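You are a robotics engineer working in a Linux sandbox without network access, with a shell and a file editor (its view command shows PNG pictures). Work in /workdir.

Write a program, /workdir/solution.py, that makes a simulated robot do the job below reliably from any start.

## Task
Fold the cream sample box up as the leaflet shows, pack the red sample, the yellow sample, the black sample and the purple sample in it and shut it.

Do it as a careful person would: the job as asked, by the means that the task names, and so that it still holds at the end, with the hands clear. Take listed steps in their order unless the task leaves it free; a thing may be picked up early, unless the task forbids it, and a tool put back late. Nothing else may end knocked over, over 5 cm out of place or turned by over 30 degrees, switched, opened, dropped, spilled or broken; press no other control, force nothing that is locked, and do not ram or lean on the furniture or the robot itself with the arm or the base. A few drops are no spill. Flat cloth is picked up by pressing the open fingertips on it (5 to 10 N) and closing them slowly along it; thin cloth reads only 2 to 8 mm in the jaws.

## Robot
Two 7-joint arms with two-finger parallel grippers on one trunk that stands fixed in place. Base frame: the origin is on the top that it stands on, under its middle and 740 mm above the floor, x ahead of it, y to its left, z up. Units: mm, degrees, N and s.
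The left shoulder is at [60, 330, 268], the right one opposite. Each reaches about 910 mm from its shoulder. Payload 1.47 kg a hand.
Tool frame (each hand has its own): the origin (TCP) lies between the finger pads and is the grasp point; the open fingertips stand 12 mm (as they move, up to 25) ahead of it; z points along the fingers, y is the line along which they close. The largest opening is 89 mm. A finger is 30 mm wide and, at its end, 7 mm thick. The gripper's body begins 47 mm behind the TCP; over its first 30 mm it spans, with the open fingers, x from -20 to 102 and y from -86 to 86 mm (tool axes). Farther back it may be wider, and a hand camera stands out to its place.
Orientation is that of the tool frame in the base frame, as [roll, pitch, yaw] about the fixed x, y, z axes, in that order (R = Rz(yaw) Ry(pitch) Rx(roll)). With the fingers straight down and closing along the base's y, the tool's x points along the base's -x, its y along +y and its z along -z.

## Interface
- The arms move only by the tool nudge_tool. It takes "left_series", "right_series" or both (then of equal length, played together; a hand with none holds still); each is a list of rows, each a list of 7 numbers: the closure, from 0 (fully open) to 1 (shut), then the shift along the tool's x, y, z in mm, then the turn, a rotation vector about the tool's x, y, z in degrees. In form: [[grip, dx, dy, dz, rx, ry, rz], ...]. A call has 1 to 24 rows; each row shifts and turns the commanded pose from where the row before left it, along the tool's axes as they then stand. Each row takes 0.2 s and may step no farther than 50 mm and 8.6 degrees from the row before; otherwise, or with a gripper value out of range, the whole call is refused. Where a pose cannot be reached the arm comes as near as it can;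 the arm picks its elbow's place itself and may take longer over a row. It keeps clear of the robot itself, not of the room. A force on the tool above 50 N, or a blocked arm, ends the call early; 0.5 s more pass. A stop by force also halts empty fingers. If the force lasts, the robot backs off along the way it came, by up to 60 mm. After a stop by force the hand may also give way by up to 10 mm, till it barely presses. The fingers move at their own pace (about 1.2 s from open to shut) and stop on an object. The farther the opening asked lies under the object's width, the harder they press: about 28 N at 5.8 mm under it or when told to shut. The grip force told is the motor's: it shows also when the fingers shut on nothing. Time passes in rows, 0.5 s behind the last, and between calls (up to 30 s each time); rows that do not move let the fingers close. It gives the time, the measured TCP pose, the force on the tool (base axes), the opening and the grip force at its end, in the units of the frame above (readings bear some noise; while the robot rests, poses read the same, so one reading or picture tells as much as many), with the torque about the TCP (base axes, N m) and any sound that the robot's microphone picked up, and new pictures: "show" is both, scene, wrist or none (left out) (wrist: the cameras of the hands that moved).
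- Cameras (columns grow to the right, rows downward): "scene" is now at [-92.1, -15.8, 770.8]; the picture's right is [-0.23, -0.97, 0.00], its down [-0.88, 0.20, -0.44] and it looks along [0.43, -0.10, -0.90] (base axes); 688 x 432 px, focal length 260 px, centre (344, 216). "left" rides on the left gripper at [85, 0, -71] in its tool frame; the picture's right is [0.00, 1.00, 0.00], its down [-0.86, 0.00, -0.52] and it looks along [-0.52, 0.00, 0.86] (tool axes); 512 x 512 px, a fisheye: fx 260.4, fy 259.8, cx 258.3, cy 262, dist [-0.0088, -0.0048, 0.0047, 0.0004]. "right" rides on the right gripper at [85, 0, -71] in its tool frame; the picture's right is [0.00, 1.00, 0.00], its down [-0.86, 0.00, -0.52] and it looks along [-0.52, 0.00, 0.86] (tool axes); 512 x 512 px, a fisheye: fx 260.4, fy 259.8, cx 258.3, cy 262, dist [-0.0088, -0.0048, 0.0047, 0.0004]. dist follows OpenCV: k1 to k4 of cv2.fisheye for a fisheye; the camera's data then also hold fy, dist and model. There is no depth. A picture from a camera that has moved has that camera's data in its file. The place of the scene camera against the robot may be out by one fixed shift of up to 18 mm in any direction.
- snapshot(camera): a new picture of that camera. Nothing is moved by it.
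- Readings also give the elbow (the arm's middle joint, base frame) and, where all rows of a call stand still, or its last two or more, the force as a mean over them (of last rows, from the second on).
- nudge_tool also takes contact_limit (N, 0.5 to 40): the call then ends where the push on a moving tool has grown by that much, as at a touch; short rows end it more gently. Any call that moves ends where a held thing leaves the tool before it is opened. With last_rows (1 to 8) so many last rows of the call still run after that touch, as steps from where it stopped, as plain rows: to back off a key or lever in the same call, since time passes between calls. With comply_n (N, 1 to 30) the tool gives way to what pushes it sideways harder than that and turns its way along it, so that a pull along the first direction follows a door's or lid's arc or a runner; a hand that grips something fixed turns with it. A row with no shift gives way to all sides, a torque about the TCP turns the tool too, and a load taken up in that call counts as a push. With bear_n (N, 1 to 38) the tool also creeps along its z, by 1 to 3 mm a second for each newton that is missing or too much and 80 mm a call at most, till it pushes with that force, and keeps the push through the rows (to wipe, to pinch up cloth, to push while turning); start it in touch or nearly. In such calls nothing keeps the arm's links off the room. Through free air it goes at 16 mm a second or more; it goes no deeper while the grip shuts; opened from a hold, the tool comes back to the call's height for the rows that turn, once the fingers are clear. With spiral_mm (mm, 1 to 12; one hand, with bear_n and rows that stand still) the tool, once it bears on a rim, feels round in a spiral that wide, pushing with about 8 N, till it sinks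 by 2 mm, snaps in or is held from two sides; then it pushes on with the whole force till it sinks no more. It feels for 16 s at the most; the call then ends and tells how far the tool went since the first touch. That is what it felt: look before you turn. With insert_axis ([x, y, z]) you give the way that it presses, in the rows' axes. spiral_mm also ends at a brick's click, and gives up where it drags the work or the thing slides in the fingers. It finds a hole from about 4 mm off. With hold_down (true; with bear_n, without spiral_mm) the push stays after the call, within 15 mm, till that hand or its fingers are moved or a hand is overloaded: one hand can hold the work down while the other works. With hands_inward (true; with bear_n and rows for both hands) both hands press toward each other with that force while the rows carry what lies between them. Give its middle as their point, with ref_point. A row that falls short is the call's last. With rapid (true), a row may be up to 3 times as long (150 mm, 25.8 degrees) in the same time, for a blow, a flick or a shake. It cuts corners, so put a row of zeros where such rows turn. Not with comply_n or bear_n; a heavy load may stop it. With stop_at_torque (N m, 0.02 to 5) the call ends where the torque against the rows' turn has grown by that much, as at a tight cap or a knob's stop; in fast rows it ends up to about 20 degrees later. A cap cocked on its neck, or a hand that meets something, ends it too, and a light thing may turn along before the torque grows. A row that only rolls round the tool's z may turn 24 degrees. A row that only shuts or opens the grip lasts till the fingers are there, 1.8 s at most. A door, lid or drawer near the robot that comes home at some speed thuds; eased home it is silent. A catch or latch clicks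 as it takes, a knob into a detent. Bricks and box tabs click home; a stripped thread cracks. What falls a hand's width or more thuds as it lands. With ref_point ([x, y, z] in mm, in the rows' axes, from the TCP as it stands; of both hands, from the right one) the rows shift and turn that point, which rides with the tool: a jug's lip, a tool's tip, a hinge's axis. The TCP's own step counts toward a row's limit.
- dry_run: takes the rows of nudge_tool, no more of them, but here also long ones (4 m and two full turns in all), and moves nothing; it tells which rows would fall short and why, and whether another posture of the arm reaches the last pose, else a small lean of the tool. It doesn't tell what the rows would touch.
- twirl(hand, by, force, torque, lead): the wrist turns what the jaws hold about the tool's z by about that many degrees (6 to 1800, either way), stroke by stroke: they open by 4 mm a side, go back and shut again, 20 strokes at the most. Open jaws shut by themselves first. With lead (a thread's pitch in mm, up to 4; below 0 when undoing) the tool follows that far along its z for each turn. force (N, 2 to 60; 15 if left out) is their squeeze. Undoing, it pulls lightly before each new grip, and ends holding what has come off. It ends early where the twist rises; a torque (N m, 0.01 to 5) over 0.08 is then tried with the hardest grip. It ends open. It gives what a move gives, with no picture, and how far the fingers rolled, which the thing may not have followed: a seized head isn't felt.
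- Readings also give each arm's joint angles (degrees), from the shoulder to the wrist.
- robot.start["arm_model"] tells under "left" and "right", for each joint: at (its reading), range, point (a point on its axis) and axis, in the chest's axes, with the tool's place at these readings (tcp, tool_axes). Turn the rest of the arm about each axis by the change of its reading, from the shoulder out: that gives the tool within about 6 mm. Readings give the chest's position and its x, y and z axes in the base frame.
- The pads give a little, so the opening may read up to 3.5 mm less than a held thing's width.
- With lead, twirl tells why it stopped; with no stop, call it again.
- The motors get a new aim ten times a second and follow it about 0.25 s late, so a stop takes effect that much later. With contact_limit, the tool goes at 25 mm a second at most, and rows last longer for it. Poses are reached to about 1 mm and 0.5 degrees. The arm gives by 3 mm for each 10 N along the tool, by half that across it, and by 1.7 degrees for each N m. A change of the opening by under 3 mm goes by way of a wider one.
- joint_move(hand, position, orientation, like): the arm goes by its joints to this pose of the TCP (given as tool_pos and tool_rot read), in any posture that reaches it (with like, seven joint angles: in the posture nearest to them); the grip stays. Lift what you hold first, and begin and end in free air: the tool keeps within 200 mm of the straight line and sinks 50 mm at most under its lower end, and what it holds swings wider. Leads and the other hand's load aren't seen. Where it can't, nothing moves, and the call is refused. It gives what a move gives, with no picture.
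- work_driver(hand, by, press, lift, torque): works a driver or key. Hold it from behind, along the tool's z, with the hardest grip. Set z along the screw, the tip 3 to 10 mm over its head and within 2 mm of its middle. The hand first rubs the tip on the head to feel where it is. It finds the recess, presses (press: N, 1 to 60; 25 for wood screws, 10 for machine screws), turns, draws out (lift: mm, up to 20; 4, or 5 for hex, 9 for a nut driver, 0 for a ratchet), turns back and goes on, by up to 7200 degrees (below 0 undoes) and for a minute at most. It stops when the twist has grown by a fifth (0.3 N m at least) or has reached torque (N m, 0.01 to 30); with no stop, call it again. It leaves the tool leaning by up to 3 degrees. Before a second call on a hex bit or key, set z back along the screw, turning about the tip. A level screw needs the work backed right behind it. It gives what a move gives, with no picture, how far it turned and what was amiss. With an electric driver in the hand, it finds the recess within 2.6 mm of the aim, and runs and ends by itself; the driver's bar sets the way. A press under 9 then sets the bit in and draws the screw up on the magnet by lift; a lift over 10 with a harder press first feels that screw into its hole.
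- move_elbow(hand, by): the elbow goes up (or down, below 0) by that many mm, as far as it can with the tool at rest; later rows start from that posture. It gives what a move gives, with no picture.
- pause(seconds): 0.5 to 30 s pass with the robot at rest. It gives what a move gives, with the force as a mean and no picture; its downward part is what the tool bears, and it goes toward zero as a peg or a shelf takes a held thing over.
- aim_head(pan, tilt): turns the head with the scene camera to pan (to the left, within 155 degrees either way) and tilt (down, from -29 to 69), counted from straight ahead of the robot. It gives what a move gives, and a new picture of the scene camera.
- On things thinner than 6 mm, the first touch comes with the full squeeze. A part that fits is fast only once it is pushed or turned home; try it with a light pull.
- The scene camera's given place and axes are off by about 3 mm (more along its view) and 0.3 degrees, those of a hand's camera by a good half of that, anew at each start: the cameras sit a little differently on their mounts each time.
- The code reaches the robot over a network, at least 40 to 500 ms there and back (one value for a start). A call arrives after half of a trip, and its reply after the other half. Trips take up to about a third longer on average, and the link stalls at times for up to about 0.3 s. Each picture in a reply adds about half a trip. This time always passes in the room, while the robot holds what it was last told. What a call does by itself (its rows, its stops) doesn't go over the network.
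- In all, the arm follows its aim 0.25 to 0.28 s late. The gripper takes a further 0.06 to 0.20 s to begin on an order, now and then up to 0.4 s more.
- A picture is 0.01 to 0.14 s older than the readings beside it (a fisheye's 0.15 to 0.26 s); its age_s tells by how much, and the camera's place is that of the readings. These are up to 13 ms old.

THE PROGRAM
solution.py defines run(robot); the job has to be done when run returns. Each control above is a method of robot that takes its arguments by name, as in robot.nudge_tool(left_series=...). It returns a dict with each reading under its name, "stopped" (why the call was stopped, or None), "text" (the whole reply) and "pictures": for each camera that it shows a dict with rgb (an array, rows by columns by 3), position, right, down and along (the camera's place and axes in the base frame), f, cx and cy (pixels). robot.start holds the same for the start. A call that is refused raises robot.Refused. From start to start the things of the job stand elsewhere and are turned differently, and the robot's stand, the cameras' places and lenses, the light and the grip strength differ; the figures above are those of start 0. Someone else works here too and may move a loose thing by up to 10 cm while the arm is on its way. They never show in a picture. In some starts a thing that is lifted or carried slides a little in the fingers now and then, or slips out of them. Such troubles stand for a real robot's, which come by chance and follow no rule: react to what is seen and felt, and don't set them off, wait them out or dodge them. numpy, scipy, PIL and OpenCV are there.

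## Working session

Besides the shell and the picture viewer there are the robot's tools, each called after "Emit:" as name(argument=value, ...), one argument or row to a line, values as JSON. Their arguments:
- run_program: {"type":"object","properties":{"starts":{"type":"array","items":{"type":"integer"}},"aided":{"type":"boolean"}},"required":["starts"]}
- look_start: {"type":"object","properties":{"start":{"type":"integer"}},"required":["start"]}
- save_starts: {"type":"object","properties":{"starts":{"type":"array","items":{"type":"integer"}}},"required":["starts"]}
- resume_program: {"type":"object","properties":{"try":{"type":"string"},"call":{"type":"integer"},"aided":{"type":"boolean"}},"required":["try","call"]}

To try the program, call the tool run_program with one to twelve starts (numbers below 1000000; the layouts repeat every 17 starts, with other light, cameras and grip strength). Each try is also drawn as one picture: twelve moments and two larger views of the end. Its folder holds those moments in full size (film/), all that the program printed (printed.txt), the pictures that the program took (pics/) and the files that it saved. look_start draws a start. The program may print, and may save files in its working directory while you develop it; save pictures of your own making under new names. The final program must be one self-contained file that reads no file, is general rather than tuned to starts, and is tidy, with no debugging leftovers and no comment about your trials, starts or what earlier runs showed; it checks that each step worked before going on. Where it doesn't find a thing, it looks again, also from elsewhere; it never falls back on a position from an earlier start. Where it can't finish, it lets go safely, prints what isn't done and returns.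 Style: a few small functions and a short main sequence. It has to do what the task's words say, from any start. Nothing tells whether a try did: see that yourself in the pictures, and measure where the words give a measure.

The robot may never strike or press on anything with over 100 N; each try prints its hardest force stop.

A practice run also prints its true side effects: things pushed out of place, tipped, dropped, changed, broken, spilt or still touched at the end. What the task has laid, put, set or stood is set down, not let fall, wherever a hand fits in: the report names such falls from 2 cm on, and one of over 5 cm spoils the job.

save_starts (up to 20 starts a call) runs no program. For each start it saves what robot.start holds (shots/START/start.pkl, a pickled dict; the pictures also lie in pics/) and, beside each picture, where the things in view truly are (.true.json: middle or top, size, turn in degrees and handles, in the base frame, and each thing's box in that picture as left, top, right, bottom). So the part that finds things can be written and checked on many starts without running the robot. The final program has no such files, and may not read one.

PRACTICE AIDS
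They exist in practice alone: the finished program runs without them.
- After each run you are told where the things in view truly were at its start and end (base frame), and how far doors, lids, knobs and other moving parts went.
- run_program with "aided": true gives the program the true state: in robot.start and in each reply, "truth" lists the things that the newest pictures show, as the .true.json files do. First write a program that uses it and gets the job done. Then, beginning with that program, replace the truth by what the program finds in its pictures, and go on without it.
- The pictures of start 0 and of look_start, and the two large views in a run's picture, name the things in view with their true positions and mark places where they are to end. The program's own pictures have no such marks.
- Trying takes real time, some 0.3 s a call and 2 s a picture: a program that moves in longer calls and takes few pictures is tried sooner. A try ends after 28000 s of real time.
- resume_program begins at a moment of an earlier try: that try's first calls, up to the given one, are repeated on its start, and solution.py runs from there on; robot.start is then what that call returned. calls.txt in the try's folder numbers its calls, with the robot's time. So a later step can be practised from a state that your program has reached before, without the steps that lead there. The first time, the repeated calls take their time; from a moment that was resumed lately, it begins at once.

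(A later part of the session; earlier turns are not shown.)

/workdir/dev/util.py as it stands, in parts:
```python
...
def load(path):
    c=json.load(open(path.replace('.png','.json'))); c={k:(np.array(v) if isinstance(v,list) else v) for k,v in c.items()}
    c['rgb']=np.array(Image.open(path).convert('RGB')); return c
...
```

```bash
cd /workdir/dev; cat ops.py; cat util.py
```

```text
UP=np.array([0,0,1.])
def cs(d): return np.array([np.cos(np.radians(d)),np.sin(np.radians(d))])
def padder(g,o,u,xdir,tilt=10,grip=0.6,gap=36.3,side=1):
    o=np.array([o[0],o[1],1.5]);u=np.array([u[0],u[1],0.]);t=np.radians(tilt)
    z=-UP*np.cos(t)-u*np.sin(t);R=frame(z,xdir);sg=np.sign(R[:,1]@u)*side
    return lambda a,b:g.P(o+u*a+UP*b,z,xdir,tipz(grip),(0,sg*gap/2))
def flap(g,h,o,u,L,xdir,over=150,top=55,i0=4,i1=6,tilt=10,grip=0.6,gap=36.3,rr=28,keys=None,step=6,split=False):
    Q=padder(g,o,u,xdir,tilt,grip,gap)
    g.go(**{h:[(Q(L+6,40),grip),Q(L+6,5)]})
    g.go(**{h:[Q(L+6,-1.3)]},step=3);g.st(h,'down',keys)
    path=[Q(L,-1.3)]+[Q(*((L-np.interp(d,[0,20,top],[i0,i1,3]))*cs(d)+[0,-1.3])) for d in np.arange(0,top+1,5)]
    g.go(**{h:path},step=step);g.st(h,'lifted',keys,cam=h)
    if over>top:
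        path=[Q(a,b) for a,b in np.linspace((L-3)*cs(top)+[0,-1.3],(1.5,rr),6)[1:]]
        path+=[Q(*(rr*cs(a)+1.5*cs(a-90))) for a in np.linspace(90,over,8)[1:]]
        g.go(**{h:path},step=step);g.st(h,'folded',keys,cam=h)
    return Q
def ear(g,h,sx,sy,z,xdir,over=140,r=38,zt=14,a0=-50,dwell=5,keys=None):
    R=frame(z,xdir);o=np.array([86.5*sx,63.2*sy,zt])
    def A(a):
        c,s=cs(a);d=np.array([-sx*s,sy*c,0]);n=np.array([sx*c,sy*s,0])
        sup=15*abs(n@R[:,0])+8*abs(n@R[:,1])+1.5
        return o+r*d+sup*n
    g.go(**{h:[(g.P(A(a0)+[0,0,50],z,xdir),1)]});g.go(**{h:[g.P(A(a0),z,xdir)]},step=20)
    g.go(**{h:[g.P(A(a),z,xdir) for a in np.linspace(a0,30,7)[1:]]},step=12);g.st(h,'ear30',keys,cam=h)
    g.go(**{h:[g.P(A(a),z,xdir) for a in np.linspace(30,over,10)[1:]]},step=12)
    g.r=g.robot.pause(seconds=dwell);g.st(h,'earmax',keys,cam=h)
    g.go(**{h:[g.P(A(a),z,xdir) for a in np.linspace(over,60,5)[1:]]+[g.P(A(60)+[0,0,55],z,xdir)]},step=25);g.st(h,'earrest',keys,cam=h)
def grip_for(gap): return (40.15-np.degrees(np.arcsin((gap/2-9)/55)))/48.7
def chain(t1,t2,r,off=0):
    a=t1+t2
    return 45*cs(t1)+6.8*cs(t1+t2/2)+r*cs(a)+off*cs(a-90)
FK=['box','front','side','wall top','inner']
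def front_lift(g,h,xdir):
    def Q(a,b,t,gap=50):
        gr=grip_for(gap+2) if gap>3 else 1
        return (padder(g,(0,-66.5),(0,-1),xdir,t,gr,gap)(a,b),gr)
    g.go(**{h:[Q(103,40,2)]});g.go(**{h:[Q(103,4,2)]},step=20)
    path=[Q(103,-2,4),Q(96,-2,4),Q(93,-1.8,4)]+[Q(*((48.5,-1.3)+(48-i)*cs(a)),t) for a,i,t in((4,5,0.5),(8,6,-2.5),(14,6.5,-3),(20,7,-2),(28,7.5,0),(36,7.5,2),(45,7.5,4),(55,7.5,6),(65,7,7))]
    g.go(**{h:path},step=9);g.st(h,'pass1',FK,cam=h)
    g.go(**{h:[Q(80,42,7),Q(100,30,7),Q(102,1,7)]},step=20);g.st(h,'back',FK,cam=h)
    g.go(**{h:[Q(49.5+47*cs(a)[0]+d,47*cs(a)[1]-m,7) for a,m,d in((14,10,0),(25,11,0),(35,12,0),(45,13,0),(55,14,0),(65,15,1),(75,17,2),(85,20,3))]},step=10);g.st(h,'pass2',FK,cam=h)
    g.go(**{h:[Q(53,22,4,25),Q(52.5,22,0,3),(None,1),(None,1)]},step=10);g.st(h,'pinched',FK,cam=h)
    g.go(**{h:[Q(*(chain(a,0,0)*0+45*cs(a)+6.8*cs(a+20-a/6)+19*cs(90+t)+(1.5-1.5*cs(a)[0],0)),-t,3) for a,t in zip(np.linspace(8,92,9),np.linspace(0,12,9))]},step=10)
    g.r=g.robot.pause(seconds=2);g.st(h,'over',FK,cam=h)
    g.go(**{h:[Q(30,75,0,40),Q(50,80,7,50),Q(50,115,7,50)]},step=15);g.st(h,'rest',FK,cam=h)
def front_crease(g,h,xdir):
    C=lambda a,b:(padder(g,(0,-66.5),(0,-1),xdir,12,1,0)(a,b),1)
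    g.go(**{h:[C(62,110),(None,1),(None,1)]});g.go(**{h:[C(62,50)]},step=20)
    g.go(**{h:[C(a,b) for a,b in((32,52),(12,60),(-4,61),(-12,56))]},step=9);g.st(h,'flat',FK,cam=h)
    g.go(**{h:[C(-13,50),C(-14,41)]},step=4);g.r=g.robot.pause(seconds=2);g.st(h,'press',FK,cam=h)
    g.go(**{h:[C(-13,60),C(15,75),C(30,85)]},step=15);g.st(h,'rest',FK,cam=h)
def front_roll(g,h,xdir):
    def I(p,gap,tilt):
        gr=grip_for(gap+2);return (padder(g,(0,-66.5),(0,-1),xdir,tilt,gr,gap+7,side=-1)(*p),gr)
    g.go(**{h:[I((35,80),40,15),I((25,68),40,15)]},step=15)
    g.go(**{h:[I(chain(a,b,r,5),40,15) for a,b,r in((65,70,28),(85,75,28),(92,90,27))]},step=8);g.st(h,'flat',FK,cam=h)
    g.go(**{h:[I(chain(91,b,r,5),gap,t) for b,r,gap,t in((105,27,40,13),(120,27,36,10),(135,28,30,7),(150,30,24,4),(162,33,17,2))]},step=5);g.st(h,'down',FK,cam=h)
    g.go(**{h:[(g.P((0,-63,12),(0,0,-1),xdir),grip_for(11)),(None,grip_for(11)),(None,grip_for(11))]},step=5);g.st(h,'light',FK,cam=h);print(g.r[h+'_finger_gap'])
    g.go(**{h:[(g.P((0,-63,6),(0,0,-1),xdir),grip_for(7)),(None,grip_for(7)),(None,grip_for(7))]},step=3);g.st(h,'pinch',FK,cam=h);print(g.r[h+'_finger_gap'])
    g.go(**{h:[(None,0.6),(None,0.6),(None,0.6),g.P((0,-63,80),(0,0,-1),xdir)]},step=20);g.st(h,'free',FK,cam=h)
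def chain3(fw,wt,tot,r,off=1.5):
    return 45*cs(fw)+6.8*cs(fw+wt)+r*cs(fw+tot)+off*cs(fw+tot-90)
def roll2(g,h,xdir,fw=89,wt=48,r=25):
    def S(t,cam=None): g.st(h,t,['front','side','wall top','inner'],cam=cam);print('   gap',g.r[h+'_finger_gap'],g.r[h+'_finger_force'])
    def I(p,gap,tilt):
        gr=grip_for(gap+2);return (padder(g,(0,-66.5),(0,-1),xdir,tilt,gr,gap,side=-1)(*p),gr)
    W=lambda y,z:g.P((0,y,z),(0,0,-1),xdir)
    g.go(**{h:[I((62,100),40,12),I((50,78),40,12),I((30,74),40,12)]},step=15)
    g.go(**{h:[I(chain3(a,wt,b,r,o),40,12) for a,b,o in((60,85,6),(70,85,3),(80,85,1.5),(fw,90,1.5))]},step=8);S('flat')
    g.go(**{h:[I(chain3(fw,wt,b,r),gap,t) for b,gap,t in((105,38,11),(120,35,9),(135,30,6),(150,23,3))]},step=5);S('150')
    g.go(**{h:[I(chain3(fw,wt,b,r),gap,t) for b,gap,t in((160,18.5,1),(170,14.5,0),(180,10,0))]},step=3);S('180',h)
    g.go(**{h:[W(-63.5,23)]},step=2);S('down1')
    g.go(**{h:[W(-63.5,18)]},step=2);S('down2')
    g.go(**{h:[(None,1)]});S('hard')
    g.go(**{h:[W(-63.5,12)]},step=2);S('down3',h)
    g.go(**{h:[(None,0.6)]});g.go(**{h:[W(-63,80)]},step=20);S('free',h)
def roll3(g,h,xdir,fw=88,wt=42,x0=0,pre=((45,15,40,36),(65,20,50,36),(85,25,60,37),(89,35,75,38))):
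    def S(t,cam=None): g.st(h,t,['front','side','wall top','inner'],cam=cam);print('   gap',g.r[h+'_finger_gap'],g.r[h+'_finger_force'])
    def I(p,gap,tilt):
        gr=grip_for(gap+2);return (padder(g,(x0,-66.5),(0,-1),xdir,tilt,gr,gap,side=-1)(*p),gr)
    def J(b,r,t):
        p=chain3(fw,wt,b,r);return I(p,(45*cs(fw)[0]+1.5-p[0])/cs(t)[0],t)
    W=lambda y,z:g.P((0,y,z),(0,0,-1),xdir)
    g.go(**{h:[I((62,110),50,15),I(chain3(*pre[0],12),50,15)]},step=20)
    g.go(**{h:[I(chain3(a,w,b,r,5),50,15) for a,w,b,r in pre]+[J(90,38,15)]},step=8);S('flat')
    g.go(**{h:[J(*a) for a in((105,36,12),(120,33,9),(135,28,6))]},step=5);S('135')
    g.go(**{h:[J(*a) for a in((150,24,3),(165,21,1))]},step=3);S('165')
    g.go(**{h:[J(180,20,0)]},step=3);S('180',h)
def side(g,h,sx,xdir=(0,1,0),n=18):
    k=['left side','left front'] if sx<0 else ['right side','right front']
    Q=flap(g,h,(86.5*sx,0),(sx,0),45,xdir,over=0,keys=k,tilt=7)
    A=lambda a,rr=30:Q(*(rr*cs(a)+1.5*cs(a-90)))
    g.go(**{h:[Q(1.5,30)]+[A(a) for a in(100,112,125,138)]},step=8);g.st(h,'138',k)
    C=lambda a,b:(g.P((sx*(86.5+a),0,b+1.5),(-0.1*sx,0,-1),xdir),1)
    g.go(**{h:[A(115),A(90),Q(15,34),C(22,52),(None,1),C(22,36)]},step=15);g.st(h,'off',k)
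    g.go(**{h:[C(*(37*cs(a)+o*cs(a-90))) for a,o in((90,7),(110,6),(130,4),(145,2.5),(160,2))]},step=10);g.st(h,'160',k)
    g.go(**{h:[C(-35,8),C(-35,4)]},step=3);g.st(h,'press',k)
    g.r=g.robot.pause(seconds=4);g.st(h,'max',k,cam=h)
    g.go(**{h:[C(*(37*cs(a)+o*cs(a-90))) for a,o in((150,4),(120,8),(85,9))]+[C(15,70)]},step=20);g.st(h,'rest',k,cam=h)
def nudge_side(g,h,sx,xdir=(0,1,0)):
    k=['left side','left front'] if sx<0 else ['right side','right front']
    C=lambda a,b:(g.P((sx*(86.5+a),0,b+1.5),(-0.1*sx,0,-1),xdir),1)
    g.go(**{h:[C(25,65),C(25,28)]},step=25);g.go(**{h:[C(6,28)]},step=6);g.st(h,'push',k)
    g.go(**{h:[C(20,28),C(20,65)]},step=25);g.st(h,'rest',k,cam=h)
def raise_flap(g,h,o,u,L,xdir,k,over=135,tilt=7,m=12):
    Q=padder(g,o,u,xdir,tilt,0.6,36.3)
    g.go(**{h:[(Q(L+6,40),0.6),Q(L+6,5)]})
    path=[Q(L+6,1.5),Q(L+6,-1.3),Q(L,-1.3)]+[Q(*((L-np.interp(d,[0,20,60],[4,6,4]))*cs(d)+[0,-1.3])) for d in np.arange(0,61,6)]
    g.go(**{h:path},step=6);g.st(h,'pass1',k)
    g.go(**{h:[Q(L*0.85,L*0.8),Q(L+8,L*0.6),Q(L+8,2)]},step=20);g.st(h,'back',k)
    E=lambda a:Q(*(L*cs(a)+1.5*cs(a-90)-m*cs(90-tilt)))
    A=lambda a:Q(*((L-m)*cs(a)+1.5*cs(a-90)))
    g.go(**{h:[E(a) for a in(21,31,41,51,61,72,83)]+[A(a) for a in np.arange(96,over+1,13)]},step=10);g.st(h,'pass2',k)
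    return Q,A
def side(g,h,sx,xdir=(0,1,0),n=18):
    k=['left side','left front'] if sx<0 else ['right side','right front']
    Q,A=raise_flap(g,h,(86.5*sx,0),(sx,0),45,xdir,k,over=123)
    C=lambda a,b:(g.P((sx*(86.5+a),0,b+1.5),(-0.1*sx,0,-1),xdir),1)
    g.go(**{h:[A(100),A(75),Q(24,30),Q(26,50),C(35,52),(None,1),C(33,30)]},step=15);g.st(h,'off',k)
    g.go(**{h:[C(*(36*cs(a)+o*cs(a-90))) for a,o in((70,9),(90,7),(110,6),(130,4),(145,2.5),(160,2))]},step=10);g.st(h,'160',k)
    g.go(**{h:[C(-35,8),C(-35,4)]},step=3);g.st(h,'press',k)
    g.r=g.robot.pause(seconds=4);g.st(h,'max',k,cam=h)
    g.go(**{h:[C(*(36*cs(a)+o*cs(a-90))) for a,o in((150,4),(120,8),(85,9))]+[C(15,70)]},step=20);g.st(h,'rest',k,cam=h)
def closed_flap(g,h,o,u,L,xdir,k,over=160,tilt=7,m=12,dwell=5,deep=3):
    Q=padder(g,o,u,xdir,tilt,1,-13)
    g.go(**{h:[(Q(L+6,40),1),Q(L+6,5)]})
    path=[Q(L+6,1.5),Q(L+6,-1.3),Q(L,-1.3)]+[Q(*((L-np.interp(d,[0,20,60],[4,6,4]))*cs(d)+[0,-1.3])) for d in np.arange(0,61,6)]
    g.go(**{h:path},step=6);g.st(h,'pass1',k)
    g.go(**{h:[Q(L*0.85,L*0.8),Q(L+8,L*0.6),Q(L+8,2)]},step=20);g.st(h,'back',k)
    E=lambda a:Q(*(L*cs(a)+1.5*cs(a-90)-m*cs(90-tilt)))
    A=lambda a,o=1.5:Q(*((L-m)*cs(a)+o*cs(a-90)))
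    g.go(**{h:[E(a) for a in(21,31,41,51,61,72,83)]+[A(a) for a in np.arange(96,140,13)]},step=10);g.st(h,'pass2',k)
    g.go(**{h:[A(a) for a in np.linspace(135,over,4)[1:]]+[A(over,1.5-deep)]},step=5);g.st(h,'over',k)
    g.r=g.robot.pause(seconds=dwell);g.st(h,'max',k)
    g.go(**{h:[A(a,3) for a in(150,130,110,90,75)]+[Q(12,L+20)]},step=20);g.st(h,'rest',k,cam=h)
def seek(g,h,Q,L,u):
    g.go(**{h:[(Q(L+9,40),0.6),Q(L+9,5)]})
    ub=g.B[:3,:3]@np.r_[u,0]
    for d in(4,8,12):
        g.go(**{h:[Q(L+9,1),Q(L+9,-1.3),Q(L-d,-1.3)] if d==4 else [Q(L-d,-1.3)]},step=5)
        f=g.force(h)@ub;sh=(g.pose(h)-Q(L,-1.3))[:3,3]@ub
        print('seek',d,round(f,1),round(sh,1),g.force(h)[2],g.pose(h)[2,3]-Q(L,-1.3)[2,3])
        if f>5:break
    g.B=g.B.copy();g.B[:3,3]+=ub*sh
def fold_flap(g,h,o,u,L,xdir,k,over=160,tilt=7,m=12,dwell=5,deep=3):
    Q=padder(g,o,u,xdir,tilt,0.6,36.3)
    seek(g,h,Q,L,u)
    path=[Q(*((L-np.interp(d,[0,20,60],[4,6,4]))*cs(d)+[0,-1.3])) for d in np.arange(0,61,6)]
    g.go(**{h:path},step=6);g.st(h,'pass1',k)
    C=padder(g,o,u,xdir,tilt,1,-13)
    g.go(**{h:[Q(L*0.85,L*0.8),Q(L+8,L*0.8),(C(L+12,L*0.8),1),C(L+12,L*0.6),C(L+8,2)]},step=15);g.st(h,'back',k)
    E=lambda a:C(*(L*cs(a)+1.5*cs(a-90)-m*cs(90-tilt)))
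    A=lambda a,o=1.5:C(*((L-m)*cs(a)+o*cs(a-90)))
    g.go(**{h:[E(a) for a in(21,31,41,51,61,72,83)]+[A(a) for a in np.arange(96,140,13)]},step=10);g.st(h,'pass2',k)
    g.go(**{h:[A(a) for a in np.linspace(135,over,4)[1:]]+[A(over,1.5-deep)]},step=5);g.st(h,'over',k)
    g.r=g.robot.pause(seconds=dwell);g.st(h,'max',k)
    g.go(**{h:[A(a,3) for a in(150,130,110,90,75)]+[C(12,L+20)]},step=20);g.st(h,'rest',k,cam=h)
from lib0 import *
import json,glob
from PIL import Image
def load(path):
    c=json.load(open(path.replace('.png','.json'))); c={k:(np.array(v) if isinstance(v,list) else v) for k,v in c.items()}
    c['rgb']=np.array(Image.open(path).convert('RGB')); return c
def tri(obs):
    A=np.zeros((3,3));b=np.zeros(3)
    for cam,uv in obs:
        v=rays(cam,uv)[0];M=np.eye(3)-np.outer(v,v);A+=M;b+=M@cam['position']
    return np.linalg.solve(A,b)
def ortho(cam,o,ex,ey,w,h,s=1.0):
    u,v=np.meshgrid(np.arange(int(w*s))/s,np.arange(int(h*s))/s)
    P=np.asarray(o)+u.reshape(-1,1)*ex+v.reshape(-1,1)*ey
    uv=project(cam,P).astype(np.float32).reshape(u.shape+(2,))
    return cv2.remap(cam['rgb'],uv[...,0],uv[...,1],cv2.INTER_CUBIC)
def sheet(ims,cols,out):
    ims=[Image.fromarray(i) if isinstance(i,np.ndarray) else (Image.open(i) if isinstance(i,str) else i) for i in ims]
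    w=max(i.width for i in ims);h=max(i.height for i in ims)
    W=Image.new('RGB',(w*cols,h*((len(ims)+cols-1)//cols)))
    for k,i in enumerate(ims): W.paste(i,((k%cols)*w,(k//cols)*h))
    W.save(out)
```

Emit:
resume_program(
  try="046_start7",
  call=140,
  aided=true,
)

```text
start 7: the program ran to its end; ended at 255 s after 9 calls; force stops 0; side effects: sample box front is still touched; sample box inner is still touched; picture: runs/047_start7/film.png
truly, at the start (base frame, mm): cream sample box middle [163.0, 130.0, 2.0], turned -98.0 degrees; red sample middle [189.0, -238.0, 18.0], turned -11.0 degrees; cream sample box inside top [165.0, 130.0, 3.0], turned -98.0 degrees; yellow sample middle [264.0, -252.0, 18.0], turned -11.0 degrees; black sample middle [203.0, -163.0, 18.0], turned -11.0 degrees; purple sample middle [278.0, -177.0, 18.0], turned -11.0 degrees; blue work t-shirt middle [592.0, -533.0, 48.0], its own corners (two of the hem, then the upper outer ends) [[498.0, -541.0, 8.0], [602.0, -513.0, 6.0], [512.0, -662.0, 16.0], [523.0, -473.0, 5.0]], the middle of its top edge [703.0, -565.0, 8.0], 12% lying open; cream sample box lid flap middle [413.0, 94.0, 2.0], turned to 0.0 degrees (shut 90.0, open 0.0); cream sample box right lid wing middle [324.0, 8.0, 2.0], turned to 0.0 degrees (shut 90.0, open 0.0); cream sample box lid middle [335.0, 106.0, 2.0], turned to -0.0 degrees (shut 90.0, open 0.0); white laundry tub middle [600.0, -555.0, 45.0], turned -90.0 degrees; cream sample box left lid wing middle [351.0, 203.0, 2.0], turned to 0.0 degrees (shut 90.0, open 0.0); cream sample box right back ear middle [236.0, 10.0, 2.0], turned to 0.0 degrees (shut 90.0, open 0.0); cream sample box back wall middle [252.0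, 118.0, 2.0], turned to -0.0 degrees (shut 90.0, open 0.0); cream sample box left back ear middle [266.0, 225.0, 2.0], turned to 0.0 degrees (shut 90.0, open 0.0); folded blue work t-shirt middle [189.0, -564.0, 29.0], turned -89.0 degrees
truly, at the end (base frame, mm): cream sample box middle [289.0, 59.0, 52.0], turned -93.0 degrees; red sample middle [189.0, -238.0, 18.0], turned -11.0 degrees; cream sample box inside top [291.0, 59.0, 53.0], turned -93.0 degrees; yellow sample middle [264.0, -252.0, 18.0], turned -11.0 degrees; black sample middle [203.0, -163.0, 18.0], turned -11.0 degrees; purple sample middle [278.0, -177.0, 18.0], turned -11.0 degrees; cream sample box right front ear middle [226.0, 6.0, 83.0], turned to 89.5 degrees (shut 90.0, open 0.0); cream sample box right side middle [287.0, -26.0, 77.0], turned to 91.9 degrees (shut 90.0, open 0.0); cream sample box inner wall middle [243.0, 63.0, 92.0], turned to 94.8 degrees (shut 90.0, open 0.0); cream sample box front wall middle [224.0, 64.0, 83.0], turned to 84.1 degrees (shut 90.0, open 0.0); cream sample box wall top middle [227.0, 64.0, 108.0], turned to 45.4 degrees (shut 90.0, open 0.0); cream sample box left side middle [297.0, 145.0, 71.0], turned to 91.9 degrees (shut 90.0, open 0.0); cream sample box left front ear middle [232.0, 120.0, 79.0], turned to 89.5 degrees (shut 90.0, open 0.0); cream sample box left back ear middle [379.0, 157.0, 61.0], turned to -43.9 degrees (shut 90.0, open 0.0); cream sample box right back ear middle [369.0, -47.0, 68.0], turned to -37.4 degrees (shut 90.0, open 0.0); cream sample box back wall middle [377.0, 53.0, 41.0], turned to -0.4 degrees (shut 90.0, open 0.0)
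truly, parts that move: cream sample box lid flap turns from 90 (shut) to 0 (open) degrees: 0 at the start, 0 to 0 on the way, 0 at the end; cream sample box right lid wing turns from 90 (shut) to 0 (open) degrees: 0 at the start, 0 to 0 on the way, 0 at the end; cream sample box lid turns from 90 (shut) to 0 (open) degrees: -0 at the start, -0 to -0 on the way, -0 at the end; cream sample box left lid wing turns from 90 (shut) to 0 (open) degrees: 0 at the start, 0 to 0 on the way, 0 at the end; cream sample box right back ear turns from 90 (shut) to 0 (open) degrees: 0 at the start, -37.4 to 0 on the way, -37.4 at the end; cream sample box back wall turns from 90 (shut) to 0 (open) degrees: -0 at the start, -0.4 to 0.9 on the way, -0.4 at the end; cream sample box left back ear turns from 90 (shut) to 0 (open) degrees: 0 at the start, -43.9 to 0 on the way, -43.9 at the end; cream sample box wall top turns from 90 (shut) to 0 (open) degrees: 57.1 at the start, 45.4 to 69.2 on the way, 45.4 at the end
start l [-72.2 -58.   51. ] e [0. 0. 0.] F [-6.3 -5.1 28.2] fw=90.4 iw=112.6 wt=66.6 
   gap 9.9 1.9
firm l [-71.8 -58.   50.8] e [ 0.3  0.  -0.2] F [-6.5 -4.4 28.9] fw=90.1 iw=111.4 wt=68.6 
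   gap 9.6 8.5
hard l [-71.8 -57.9  50.8] e [ 0.3  0.1 -0.2] F [-5.5 -3.9 27.8] fw=90.0 iw=111.1 wt=69.0 
   gap 9.1 20.1
more l [-71.7 -57.8  50.7] e [ 0.4  0.2 -0.3] F [-8.9 -6.2 35.7] fw=90.0 iw=110.8 wt=69.2 
   gap 9.1 19.9
joint angles: [42.2, 6.3, 19.2, 148.2, -5.0, 26.4, -20.5]
right_elbow: [110.7, -263.7, 552.2]
left joints allow a turn about the tool's z of: [250.0, -180.0]
chest position: [-0.1, -0.1, 268.1]
chest axes: [[1.0, 0.0, 0.0003], [0.0, 1.0, 0.0002], [-0.0003, -0.0002, 1.0]]
head pan, tilt: [-0.1, 62.0]
up l [-148.   -31.6  108.2] e [0. 0. 0.] F [ 0.7  0.7 -0.4] fw=90.0 iw=111.0 wt=69.0 
   gap 9.1 19.2
free r [ 57.3 -63.2  69.9] e [0. 0. 0.] F [ 0.9 -0.5 -0.3] fw=84.1 iw=94.8 wt=45.4 
   gap 36.6 2.9
```

```bash
cd /workdir; python3 -c "
import json
t=json.load(open('shots/7/pics/000_scene.true.json')) if __import__('os').path.exists('shots/7/pics/000_scene.true.json') else None
import glob
print(glob.glob('shots/7/*')+glob.glob('shots/7/pics/*'))
seen=set()
for f in glob.glob('shots/*/pics/*scene*.true.json'):
    t=json.load(open(f))
    t=t if isinstance(t,list) else t.get('things',t)
    for x in t:
        if x['name'].startswith('cream') and x['name'] not in seen:
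            seen.add(x['name']);print({k:v for k,v in x.items() if k not in('box',)})
"; cat runs/047_start7/calls.txt | tail -15
```

```text
['shots/7/start.pkl', 'shots/7/pics', 'shots/7/pics/000_scene.png', 'shots/7/pics/000_left.json', 'shots/7/pics/000_left.png', 'shots/7/pics/000_scene.json', 'shots/7/pics/000_scene.true.json', 'shots/7/pics/000_right.true.json', 'shots/7/pics/000_right.png', 'shots/7/pics/000_left.true.json', 'shots/7/pics/000_right.json']
{'name': 'cream sample box', 'centre': [315.0, -196.0, 2.0], 'size': [173.0, 133.0, 3.0], 'yaw': 89.0, 'tilt': 0, 'foot_top_z': [0.0, 3.0]}
{'name': 'cream sample box inside', 'top': [313.0, -195.0, 3.0], 'size': [146.0, 96.0], 'yaw': 89.0}
{'name': 'cream sample box front wall', 'centre': [404.0, -197.0, 2.0], 'moves': 'turns', 'axis': [-0.02, -1.0, 0.0], 'pivot': [381.0, -197.0, 2.0], 'now': -0.0, 'shut_open': [90.0, 0.0]}
{'name': 'cream sample box wall top', 'centre': [430.0, -198.0, 2.0], 'moves': 'turns', 'axis': [-0.02, -1.0, 0.0], 'pivot': [426.0, -197.0, 2.0], 'now': -0.0, 'shut_open': [90.0, 0.0]}
{'name': 'cream sample box inner wall', 'centre': [455.0, -198.0, 2.0], 'handles': [[469.0, -198.0, 2.0]], 'moves': 'turns', 'axis': [-0.02, -1.0, 0.0], 'pivot': [433.0, -198.0, 2.0], 'now': -0.0, 'shut_open': [90.0, 0.0]}
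{'name': 'cream sample box left front ear', 'centre': [405.0, -306.0, 2.0], 'handles': [[427.0, -297.0, 2.0]], 'moves': 'turns', 'axis': [-0.02, -1.0, 0.0], 'pivot': [376.0, -306.0, 2.0], 'now': -0.0, 'shut_open': [90.0, 0.0]}
{'name': 'cream sample box right front ear', 'centre': [408.0, -88.0, 2.0], 'handles': [[431.0, -93.0, 2.0]], 'moves': 'turns', 'axis': [-0.02, -1.0, 0.0], 'pivot': [380.0, -87.0, 2.0], 'now': -0.0, 'shut_open': [90.0, 0.0]}
{'name': 'cream sample box left side', 'centre': [313.0, -305.0, 2.0], 'moves': 'turns', 'axis': [-1.0, 0.02, 0.0], 'pivot': [313.0, -282.0, 2.0], 'now': 0.0, 'shut_open': [90.0, 0.0]}
{'name': 'cream sample box right side', 'centre': [317.0, -86.0, 2.0], 'moves': 'turns', 'axis': [1.0, -0.02, 0.0], 'pivot': [316.0, -109.0, 2.0], 'now': 0.0, 'shut_open': [90.0, 0.0]}
{'name': 'cream sample box back wall', 'centre': [226.0, -194.0, 2.0], 'moves': 'turns', 'axis': [0.02, 1.0, 0.0], 'pivot': [248.0, -194.0, 2.0], 'now': -0.0, 'shut_open': [90.0, 0.0]}
{'name': 'cream sample box left back ear', 'centre': [224.0, -303.0, 2.0], 'handles': [[205.0, -293.0, 2.0]], 'moves': 'turns', 'axis': [0.02, 1.0, 0.0], 'pivot': [250.0, -304.0, 2.0], 'now': 0.0, 'shut_open': [90.0, 0.0]}
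{'name': 'cream sample box right lid wing', 'centre': [361.0, 71.0, 2.0], 'handles': [[374.0, 62.0, 2.0]], 'moves': 'turns', 'axis': [-0.97, -0.24, 0.0], 'pivot': [355.0, 87.0, 2.0], 'now': 0.0, 'shut_open': [90.0, 0.0]}
{'name': 'cream sample box lid flap', 'centre': [412.0, 186.0, 2.0], 'handles': [[422.0, 188.0, 2.0]], 'moves': 'turns', 'axis': [0.24, -0.97, 0.0], 'pivot': [394.0, 181.0, 2.0], 'now': 0.0, 'shut_open': [90.0, 0.0]}
{'name': 'cream sample box right back ear', 'centre': [279.0, 41.0, 2.0], 'handles': [[296.0, 49.0, 2.0]], 'moves': 'turns', 'axis': [0.24, -0.97, 0.0], 'pivot': [255.0, 34.0, 2.0], 'now': 0.0, 'shut_open': [90.0, 0.0]}
{'name': 'cream sample box lid', 'centre': [335.0, 167.0, 2.0], 'moves': 'turns', 'axis': [0.24, -0.97, 0.0], 'pivot': [275.0, 152.0, 2.0], 'now': -0.0, 'shut_open': [90.0, 0.0]}
{'name': 'cream sample box left lid wing', 'centre': [314.0, 263.0, 2.0], 'handles': [[321.0, 278.0, 2.0]], 'moves': 'turns', 'axis': [0.97, 0.24, 0.0], 'pivot': [315.0, 246.0, 2.0], 'now': 0.0, 'shut_open': [90.0, 0.0]}
135 237.6 s nudge_tool
136 238.8 s nudge_tool
137 240.0 s nudge_tool
138 241.2 s nudge_tool
139 242.4 s nudge_tool
140 243.6 s nudge_tool
141 243.9 s snapshot
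142 246.2 s nudge_tool
143 247.4 s nudge_tool
144 248.7 s nudge_tool
145 250.2 s nudge_tool
146 250.5 s snapshot
147 253.0 s nudge_tool
148 254.7 s nudge_tool
149 255.0 s snapshot
```

View /workdir/runs/047_start7/film.png

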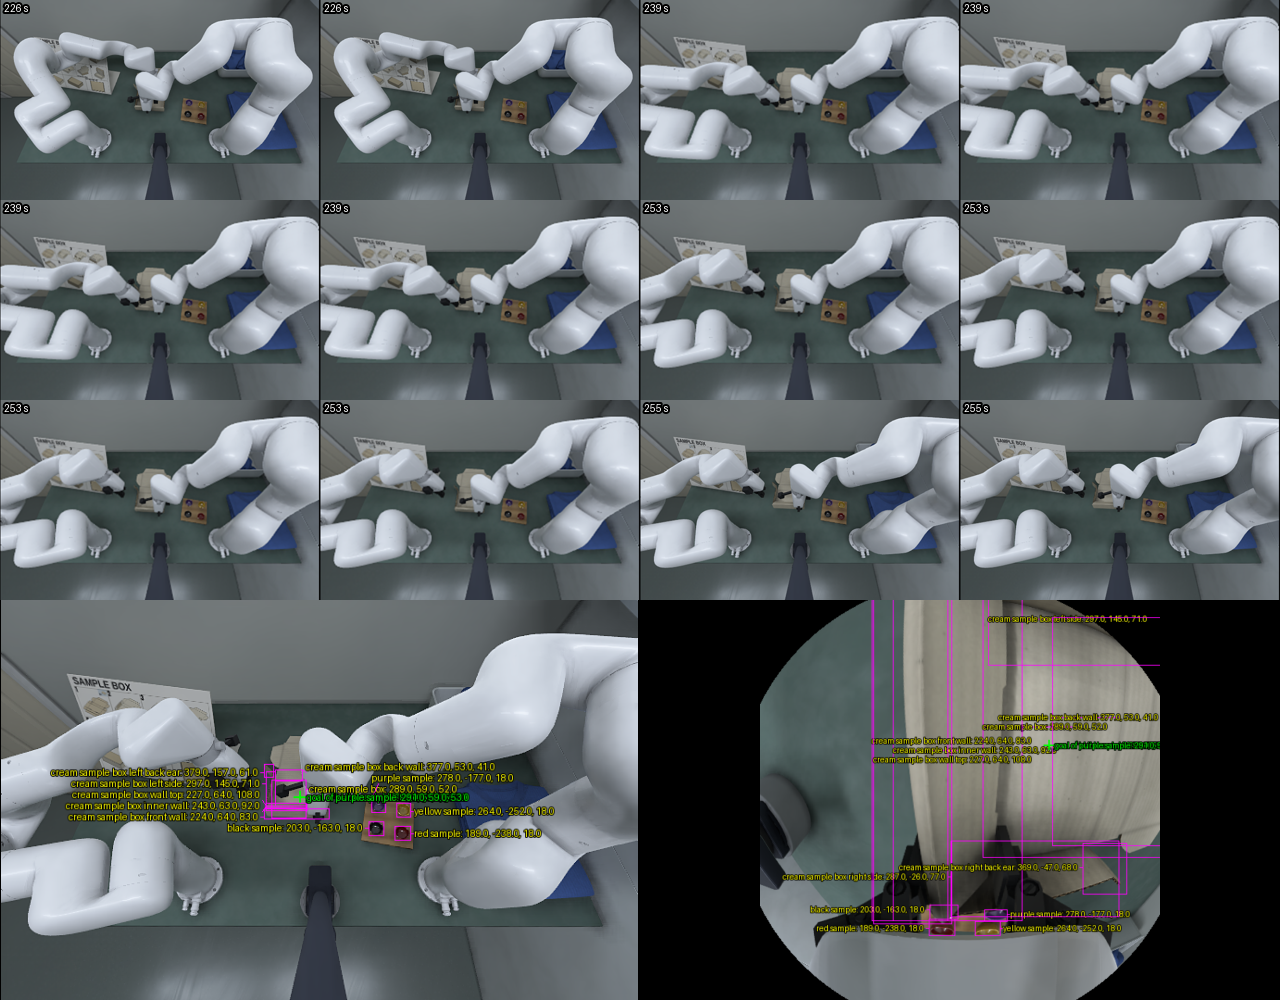

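```bash
cd /workdir; ls runs/047_start7/pics runs/046_start7/pics runs/045_start7/pics | head -60; python3 -c "
from PIL import Image
import glob
fs=sorted(glob.glob('runs/047_start7/pics/*right.png'))
print(fs)
ims=[Image.open(f).resize((1024,1024),Image.LANCZOS) for f in fs[-2:-1]]
ims[0].save('/tmp/a.png')
"
```

```text
runs/045_start7/pics:
165_right.json
165_right.png
166_right.json
166_right.png
182_right.json
182_right.png

runs/046_start7/pics:
166_right.json
166_right.png
167_right.json
167_right.png
181_right.json
181_right.png
184_right.json
184_right.png

runs/047_start7/pics:
181_right.json
181_right.png
186_right.json
186_right.png
190_right.json
190_right.png
['runs/047_start7/pics/181_right.png', 'runs/047_start7/pics/186_right.png', 'runs/047_start7/pics/190_right.png']
```

View /tmp/a.png

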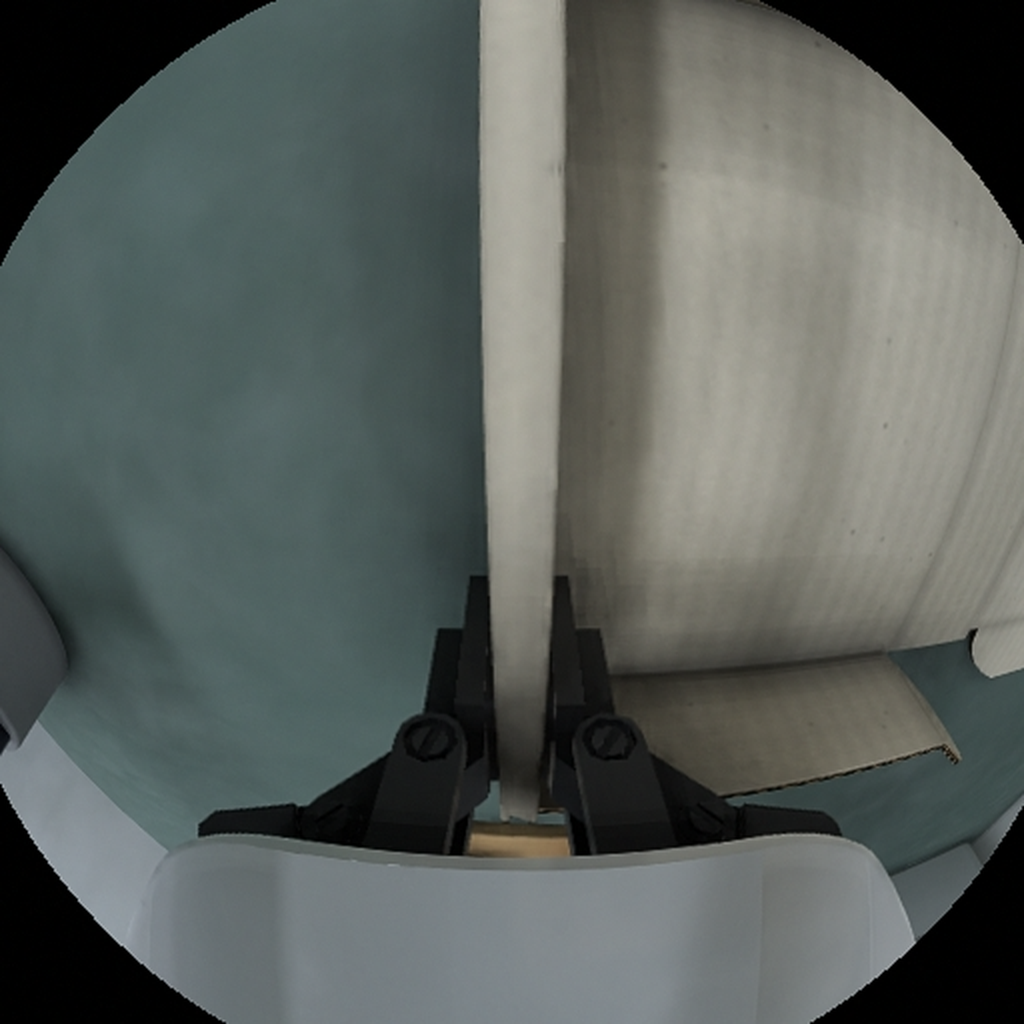

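```bash
cd /workdir/runs; for d in 03[0-9]* 04[0-6]*; do echo "== $d"; grep -E "iw=" $d/printed.txt | sed -E 's/ e \[[^]]*\]//; s/(lfe|rfe|lbe|rbe)=[-0-9.]+ ?//g' | awk '{print}' | tail -7 | cut -c1-130; done
```

```text
== 030_start7
flat r [ -1.9 -64.6  55.5] F [ 1.7 -0.5  7.7] b=([302.0, 66.0, 1.0], -94.0, 0) fw=90.7 iw=33.2 ls=82.8 rs=83.5 wt=24.9 
press r [ -4.  -62.3  44.2] F [ 0.4 -0.6  9.5] b=([302.0, 66.0, 1.0], -94.0, 0) fw=87.3 iw=39.6 ls=82.8 rs=83.5 wt=27.7 
down r [ -4.7 -61.9  44.9] F [ 1.5 -2.7  3.9] b=([302.0, 66.0, 1.0], -94.0, 0) fw=90.7 iw=27.8 ls=82.8 rs=83.5 wt=20.6 stopped in 
light r [ -4.2 -59.9  18. ] F [-3.1 -0.5 10.6] b=([302.0, 66.0, 1.0], -94.0, 0) fw=87.9 iw=54.8 ls=82.8 rs=83.5 wt=34.1 
pinch r [ -3.8 -60.3  13.6] F [-4.   0.6  9.6] b=([302.0, 66.0, 1.0], -94.0, 0) fw=87.4 iw=61.2 ls=82.8 rs=83.5 wt=34.1 
free r [  0.4 -63.1  78.4] F [ 1.3 -0.2  0.8] b=([302.0, 66.0, 1.0], -94.0, 0) fw=79.7 iw=41.6 ls=82.7 rs=83.5 wt=21.7 
== 031_start7
press r [ -0.3 -50.9  52.2] F [ 7.7 -3.3 20.7] b=([302.0, 66.0, 1.0], -95.0, 0) fw=91.9 iw=36.7 ls=83.0 rs=83.0 wt=53.1 
rest r [  1.  -96.2  87. ] F [-0.3  0.2 -0.1] b=([302.0, 66.0, 1.0], -95.0, 0) fw=52.0 iw=22.9 ls=83.1 rs=83.1 wt=27.2 
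flat r [ -0.7 -56.1  50.6] F [-1.3 -0.9  1.7] b=([302.0, 66.0, 1.0], -95.0, 0) fw=91.1 iw=35.7 ls=82.2 rs=82.7 wt=46.1 
down r [ -1.7 -58.1  23.5] F [ 2.  -4.5 11.5] b=([302.0, 66.0, 1.0], -95.0, 0) fw=90.6 iw=57.1 ls=90.2 rs=90.2 wt=98.0 
light r [ -1.8 -58.1  23.3] F [ 6.2  3.5 22.9] b=([302.0, 66.0, 1.0], -95.0, 0) fw=90.4 iw=57.1 ls=90.2 rs=90.2 wt=98.2 
pinch r [ -2.7 -57.7  21.2] F [ 6.8  0.5 29.8] b=([302.0, 66.0, 1.0], -95.0, 0) fw=90.2 iw=57.3 ls=90.2 rs=90.2 wt=98.2 
free r [ -1.5 -62.7  80.5] F [ 0.2 -0.5  0.7] b=([302.0, 66.0, 1.0], -95.0, 0) fw=52.1 iw=31.9 ls=86.7 rs=90.0 wt=56.2 
== 032_start7
out r [ -3.4 -63.7  18.4] F [-7.   2.2  2.3] fw=90.6 iw=119.7 ls=87.9 rs=87.9 wt=59.7 
light r [ -3.1 -63.2  18.3] F [-0.9  3.   0.9] fw=90.5 iw=120.5 ls=87.9 rs=87.9 wt=55.8 
down1 r [  0.9 -63.6  11.1] F [-0.3  2.7  5.2] fw=90.6 iw=120.0 ls=87.9 rs=87.9 wt=58.6 
down2 r [  1.7 -63.5   6.8] F [-0.2  1.9  0. ] fw=90.5 iw=119.5 ls=87.9 rs=88.0 wt=59.0 stopped in row 3 (right hand): the held th
in r [  1.  -63.7   7.3] F [ 2.7  1.1 -1.6] fw=90.5 iw=119.5 ls=87.9 rs=88.0 wt=59.1 
hard r [  0.7 -64.    7.5] F [ 2.8 -0.1  0.4] fw=90.6 iw=119.8 ls=87.9 rs=88.0 wt=59.6 
free r [ -0.2 -64.   80.4] F [-0.3 -0.1 -0.2] fw=51.9 iw=70.7 ls=86.7 rs=88.0 wt=33.2 
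== 033_start7
start r [ -1.5 -58.   23.4] F [ 1.8 -4.6 12.4] fw=90.6 iw=57.1 ls=90.2 rs=90.2 wt=98.0 
up r [ -1.7 -57.8  23.2] F [-4.7 -2.1  4.4] fw=90.5 iw=57.1 ls=90.2 rs=90.2 wt=98.0 
closing r [ -0.6 -58.4  23.1] F [-5.   0.5 -0.1] fw=89.9 iw=58.9 ls=90.2 rs=90.2 wt=97.3 
hard r [  0.  -59.5  23.1] F [-4.7  1.5  0.6] fw=88.8 iw=61.3 ls=90.2 rs=90.2 wt=96.7 
down1 r [  0.2 -59.7  23.1] F [ 3.9 -0.8 13.9] fw=88.6 iw=61.5 ls=90.2 rs=90.2 wt=96.7 
down2 r [  0.2 -59.8  23.1] F [ 8.9 -1.8 24.4] fw=88.6 iw=61.8 ls=90.2 rs=90.2 wt=96.6 
free r [  1.  -64.4  67.3] F [-0.2  0.2 -1.3] fw=52.1 iw=34.8 ls=86.7 rs=90.0 wt=56.4 
== 034_start7
150 r [ -2.4 -63.1  38.9] F [ 7.7 -9.4 18.7] fw=90.7 iw=47.9 ls=89.2 rs=89.5 wt=89.5 
180 r [ -2.5 -65.4  36.4] F [ 7.3 -5.3 20.8] fw=90.6 iw=60.2 ls=90.2 rs=90.2 wt=95.8 
down1 r [ -3.8 -61.9  31.5] F [ 4.8 -2.3 16.8] fw=89.3 iw=60.8 ls=90.2 rs=90.2 wt=96.6 
down2 r [ -3.7 -61.8  29.6] F [ 8.1 -2.7 25.4] fw=89.4 iw=60.8 ls=90.2 rs=90.2 wt=96.5 
hard r [ -3.9 -61.9  29. ] F [ 6.5 -4.1 22.9] fw=89.5 iw=60.8 ls=90.2 rs=90.2 wt=96.5 
down3 r [ -4.3 -61.2  21.4] F [ 2.8 -1.2 17.7] fw=89.6 iw=60.9 ls=90.2 rs=90.2 wt=96.3 
free r [ -2.2 -60.1  34.8] F [ 1.7 -0.4  5.6] fw=87.5 iw=44.6 ls=89.7 rs=90.1 wt=87.0 stopped in row 3 (right hand): the held thin
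== 035_start7
135 r [ -1.6 -54.5  36.1] F [ 1.2 -1.   6. ] fw=88.6 iw=89.8 ls=83.3 rs=83.5 wt=36.2 
165 r [ -1.1 -57.6  35. ] F [-1.9  5.7  0.2] fw=88.5 iw=103.1 ls=83.9 rs=83.9 wt=33.6 
180 r [ -0.9 -59.9  34.9] F [-0.7  6.3  2.1] fw=89.2 iw=112.8 ls=85.2 rs=85.2 wt=33.7 
down1 r [ -1.  -62.   31.6] F [ 5.3  0.1 13.7] fw=90.3 iw=122.6 ls=86.7 rs=86.7 wt=40.8 
down2 r [ -2.7 -62.5  24.9] F [ 2.7 -1.  11.7] fw=90.5 iw=122.5 ls=87.2 rs=87.2 wt=48.1 
hard r [ -2.7 -63.8  23.1] F [-0.8 -1.4  6.8] fw=90.7 iw=122.8 ls=87.4 rs=87.4 wt=54.8 
down3 r [ -2.7 -64.   22.5] F [ 5.5 -4.1 21.5] fw=90.6 iw=119.9 ls=87.7 rs=87.7 wt=59.5 
== 036_start7
out r [ -1.2 -61.1  34.7] F [-2.6  6.5  2.8] fw=89.9 iw=120.7 ls=86.4 rs=86.4 wt=35.4 
down1 r [ -1.3 -61.7  33.9] F [1.6 5.4 8.4] fw=90.4 iw=123.5 ls=86.7 rs=86.7 wt=37.2 
down2 r [ -1.5 -62.   30.5] F [ 2.4  4.6 13.6] fw=90.4 iw=123.0 ls=87.0 rs=87.0 wt=43.9 
down3 r [ -2.1 -62.8  23. ] F [-1.3  4.1  8.9] fw=90.5 iw=122.1 ls=87.4 rs=87.4 wt=51.6 
hard r [ -2.1 -63.7  21.5] F [-2.6  3.1  4.8] fw=90.6 iw=121.8 ls=87.6 rs=87.6 wt=57.2 
down4 r [ -2.1 -63.7  21.2] F [ 3.7 -3.3 18.3] fw=90.6 iw=120.0 ls=87.7 rs=87.7 wt=59.4 
free r [  0.5 -64.3  67. ] F [0.5 0.5 0.2] fw=51.8 iw=71.4 ls=86.7 rs=87.7 wt=30.7 
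== 037_start7
180 r [ -1.1 -66.1  33.3] F [-0.8 -2.   0.5] fw=87.1 iw=12.7 ls=81.6 rs=85.6 wt=6.3 
down1 r [ -1.1 -66.   27.3] F [ 0.1 -1.5 -0.6] fw=87.5 iw=12.5 ls=81.6 rs=85.6 wt=6.0 stopped in row 5 (right hand): the held thin
down2 r [ -2.5 -64.5  24.4] F [-0.6 -2.9  6.1] fw=88.9 iw=12.3 ls=81.6 rs=85.6 wt=5.5 
down3 r [ -3.1 -63.6  23.9] F [ 7.8 -5.4 21.7] fw=89.2 iw=13.0 ls=81.6 rs=85.6 wt=5.5 
hard r [ -3.1 -65.4  24.4] F [ 9.9 -7.4 20.7] fw=90.0 iw=13.1 ls=81.6 rs=85.6 wt=1.8 
down4 r [ -3.4 -65.4  24.4] F [13.  -8.4 34.9] fw=90.3 iw=12.9 ls=81.6 rs=85.6 wt=1.1 
free r [  2.7 -62.2  54.5] F [-0.6 -1.8  0.1] fw=74.2 iw=18.0 ls=81.3 rs=85.6 wt=9.8 
== 038_start7
press l [-68.8 -53.7  55.3] F [-2.4 -1.4 14.8] fw=90.6 iw=120.2 ls=87.7 rs=87.7 wt=57.5 
press l [-68.6 -53.2  53.3] F [-4.2 -1.5 19. ] fw=90.5 iw=119.8 ls=87.8 rs=87.8 wt=58.3 
press l [-68.1 -53.3  52.6] F [-4.9 -2.5 23.7] fw=90.6 iw=119.5 ls=87.9 rs=87.9 wt=59.2 
press l [-67.9 -53.1  52.1] F [-6.7 -4.3 29.8] fw=90.5 iw=118.7 ls=87.9 rs=87.9 wt=60.8 
press l [-67.6 -52.1  50.2] F [-7.7 -4.8 37.9] fw=90.5 iw=106.4 ls=88.5 rs=88.5 wt=73.8 
up l [-68.4 -56.4  79.8] F [ 0.9 -0.9  0.8] fw=89.9 iw=109.7 ls=88.6 rs=88.6 wt=70.2 
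free r [ 69.4 -65.7  57.7] F [  2.    2.3 -22.3] fw=52.0 iw=71.2 ls=86.9 rs=88.5 wt=37.8 
== 039_start7
165 r [ -3.7 -57.4  36.7] F [-1.   6.5  7.5] fw=87.0 iw=51.5 ls=89.4 rs=90.2 wt=87.4 
180 r [ -3.6 -57.6  37. ] F [0.6 7.3 7.8] fw=86.9 iw=51.2 ls=89.4 rs=90.2 wt=87.4 
down1 r [ -3.6 -57.1  36.7] F [ 7.   3.5 23.7] fw=87.4 iw=48.0 ls=89.5 rs=90.2 wt=90.7 
down2 r [ -4.4 -58.1  29. ] F [ 5.3  4.2 19.6] fw=88.3 iw=52.5 ls=90.0 rs=90.2 wt=97.0 
hard r [ -4.1 -58.3  28.1] F [ 4.   3.6 17.6] fw=88.4 iw=54.3 ls=90.1 rs=90.2 wt=97.0 
down3 r [ -4.5 -59.4  23.2] F [ 2.4  2.5 15.2] fw=88.6 iw=61.2 ls=90.1 rs=90.2 wt=97.0 
free r [ -1.4 -64.3  69.2] F [-0.2 -0.   0.3] fw=52.1 iw=33.0 ls=86.7 rs=89.9 wt=56.6 
== 040_start7
== 041_start7
== 042_start7
== 043_start7
== 044_start7
180 r [ -0.2 -61.7  35.3] F [-2.6  3.1  1.5] fw=90.6 iw=133.1 ls=91.9 rs=91.9 wt=26.8 
down1 r [ -0.9 -61.6  32.6] F [ 2.6 -1.7 14.8] fw=90.6 iw=132.1 ls=91.9 rs=91.9 wt=30.2 
down2 r [ -1.8 -61.5  28.5] F [ 2.9 -1.3 14.8] fw=90.6 iw=130.5 ls=91.9 rs=91.9 wt=34.8 
down3 r [ -2.6 -61.6  22.8] F [ 1.7 -1.8 14.2] fw=90.7 iw=128.5 ls=91.9 rs=91.9 wt=40.5 
hard r [ -2.7 -62.6  20.8] F [-0.6 -0.2 11.3] fw=90.7 iw=126.2 ls=92.0 rs=91.9 wt=48.0 
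down4 r [ -2.5 -63.5  19.8] F [ 2.6 -5.2 20.5] fw=90.7 iw=121.9 ls=92.0 rs=92.0 wt=57.1 
free r [  0.8 -63.3  70.5] F [-0.4  0.5  0.1] fw=52.3 iw=75.8 ls=91.9 rs=91.8 wt=28.4 
== 045_start7
up r [  0.5 -61.8  15.1] F [-1.1  3.  -1. ] fw=89.9 iw=119.6 wt=48.2 
light r [  0.4 -62.5  15.7] F [0.9 1.1 0.2] fw=90.6 iw=123.8 wt=51.9 
down r [  0.3 -63.   15.4] F [ 3.9 -0.1  7.1] fw=90.6 iw=122.0 wt=55.7 
down r [ -0.8 -63.4  12.2] F [ 2.7 -1.4  9.3] fw=90.6 iw=120.4 wt=58.8 
down r [ -1.7 -63.5   8.5] F [ 1.4 -2.4  8.5] fw=90.6 iw=119.7 wt=59.7 
down r [ -2.4 -63.5   5. ] F [ 0.6 -2.4  8.5] fw=90.6 iw=119.5 wt=59.9 
free r [  0.2 -63.8  50.4] F [-0.9 -1.6 -0.1] fw=70.3 iw=79.1 wt=34.5 
== 046_start7
press l [-70.2 -58.4  53.4] F [1.6 0.9 0.3] fw=90.6 iw=122.5 wt=53.4 
press l [-70.3 -58.   52.6] F [-1.5 -1.2  7.6] fw=90.6 iw=122.1 wt=54.2 
press l [-69.7 -57.5  51.9] F [-3.2 -1.8 14.1] fw=90.6 iw=120.0 wt=57.9 
press l [-69.8 -57.4  51.4] F [-4.5 -2.8 21.4] fw=90.5 iw=114.1 wt=64.9 
press l [-69.8 -57.2  51.1] F [-6.7 -4.7 29. ] fw=90.4 iw=112.6 wt=66.6 
up l [-69.4 -58.3  80.2] F [-0.1  0.5  0.7] fw=90.4 iw=117.0 wt=61.7 
free r [ 69.4 -65.2  57.4] F [  3.8   2.6 -22. ] fw=83.9 iw=97.3 wt=42.1 
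```

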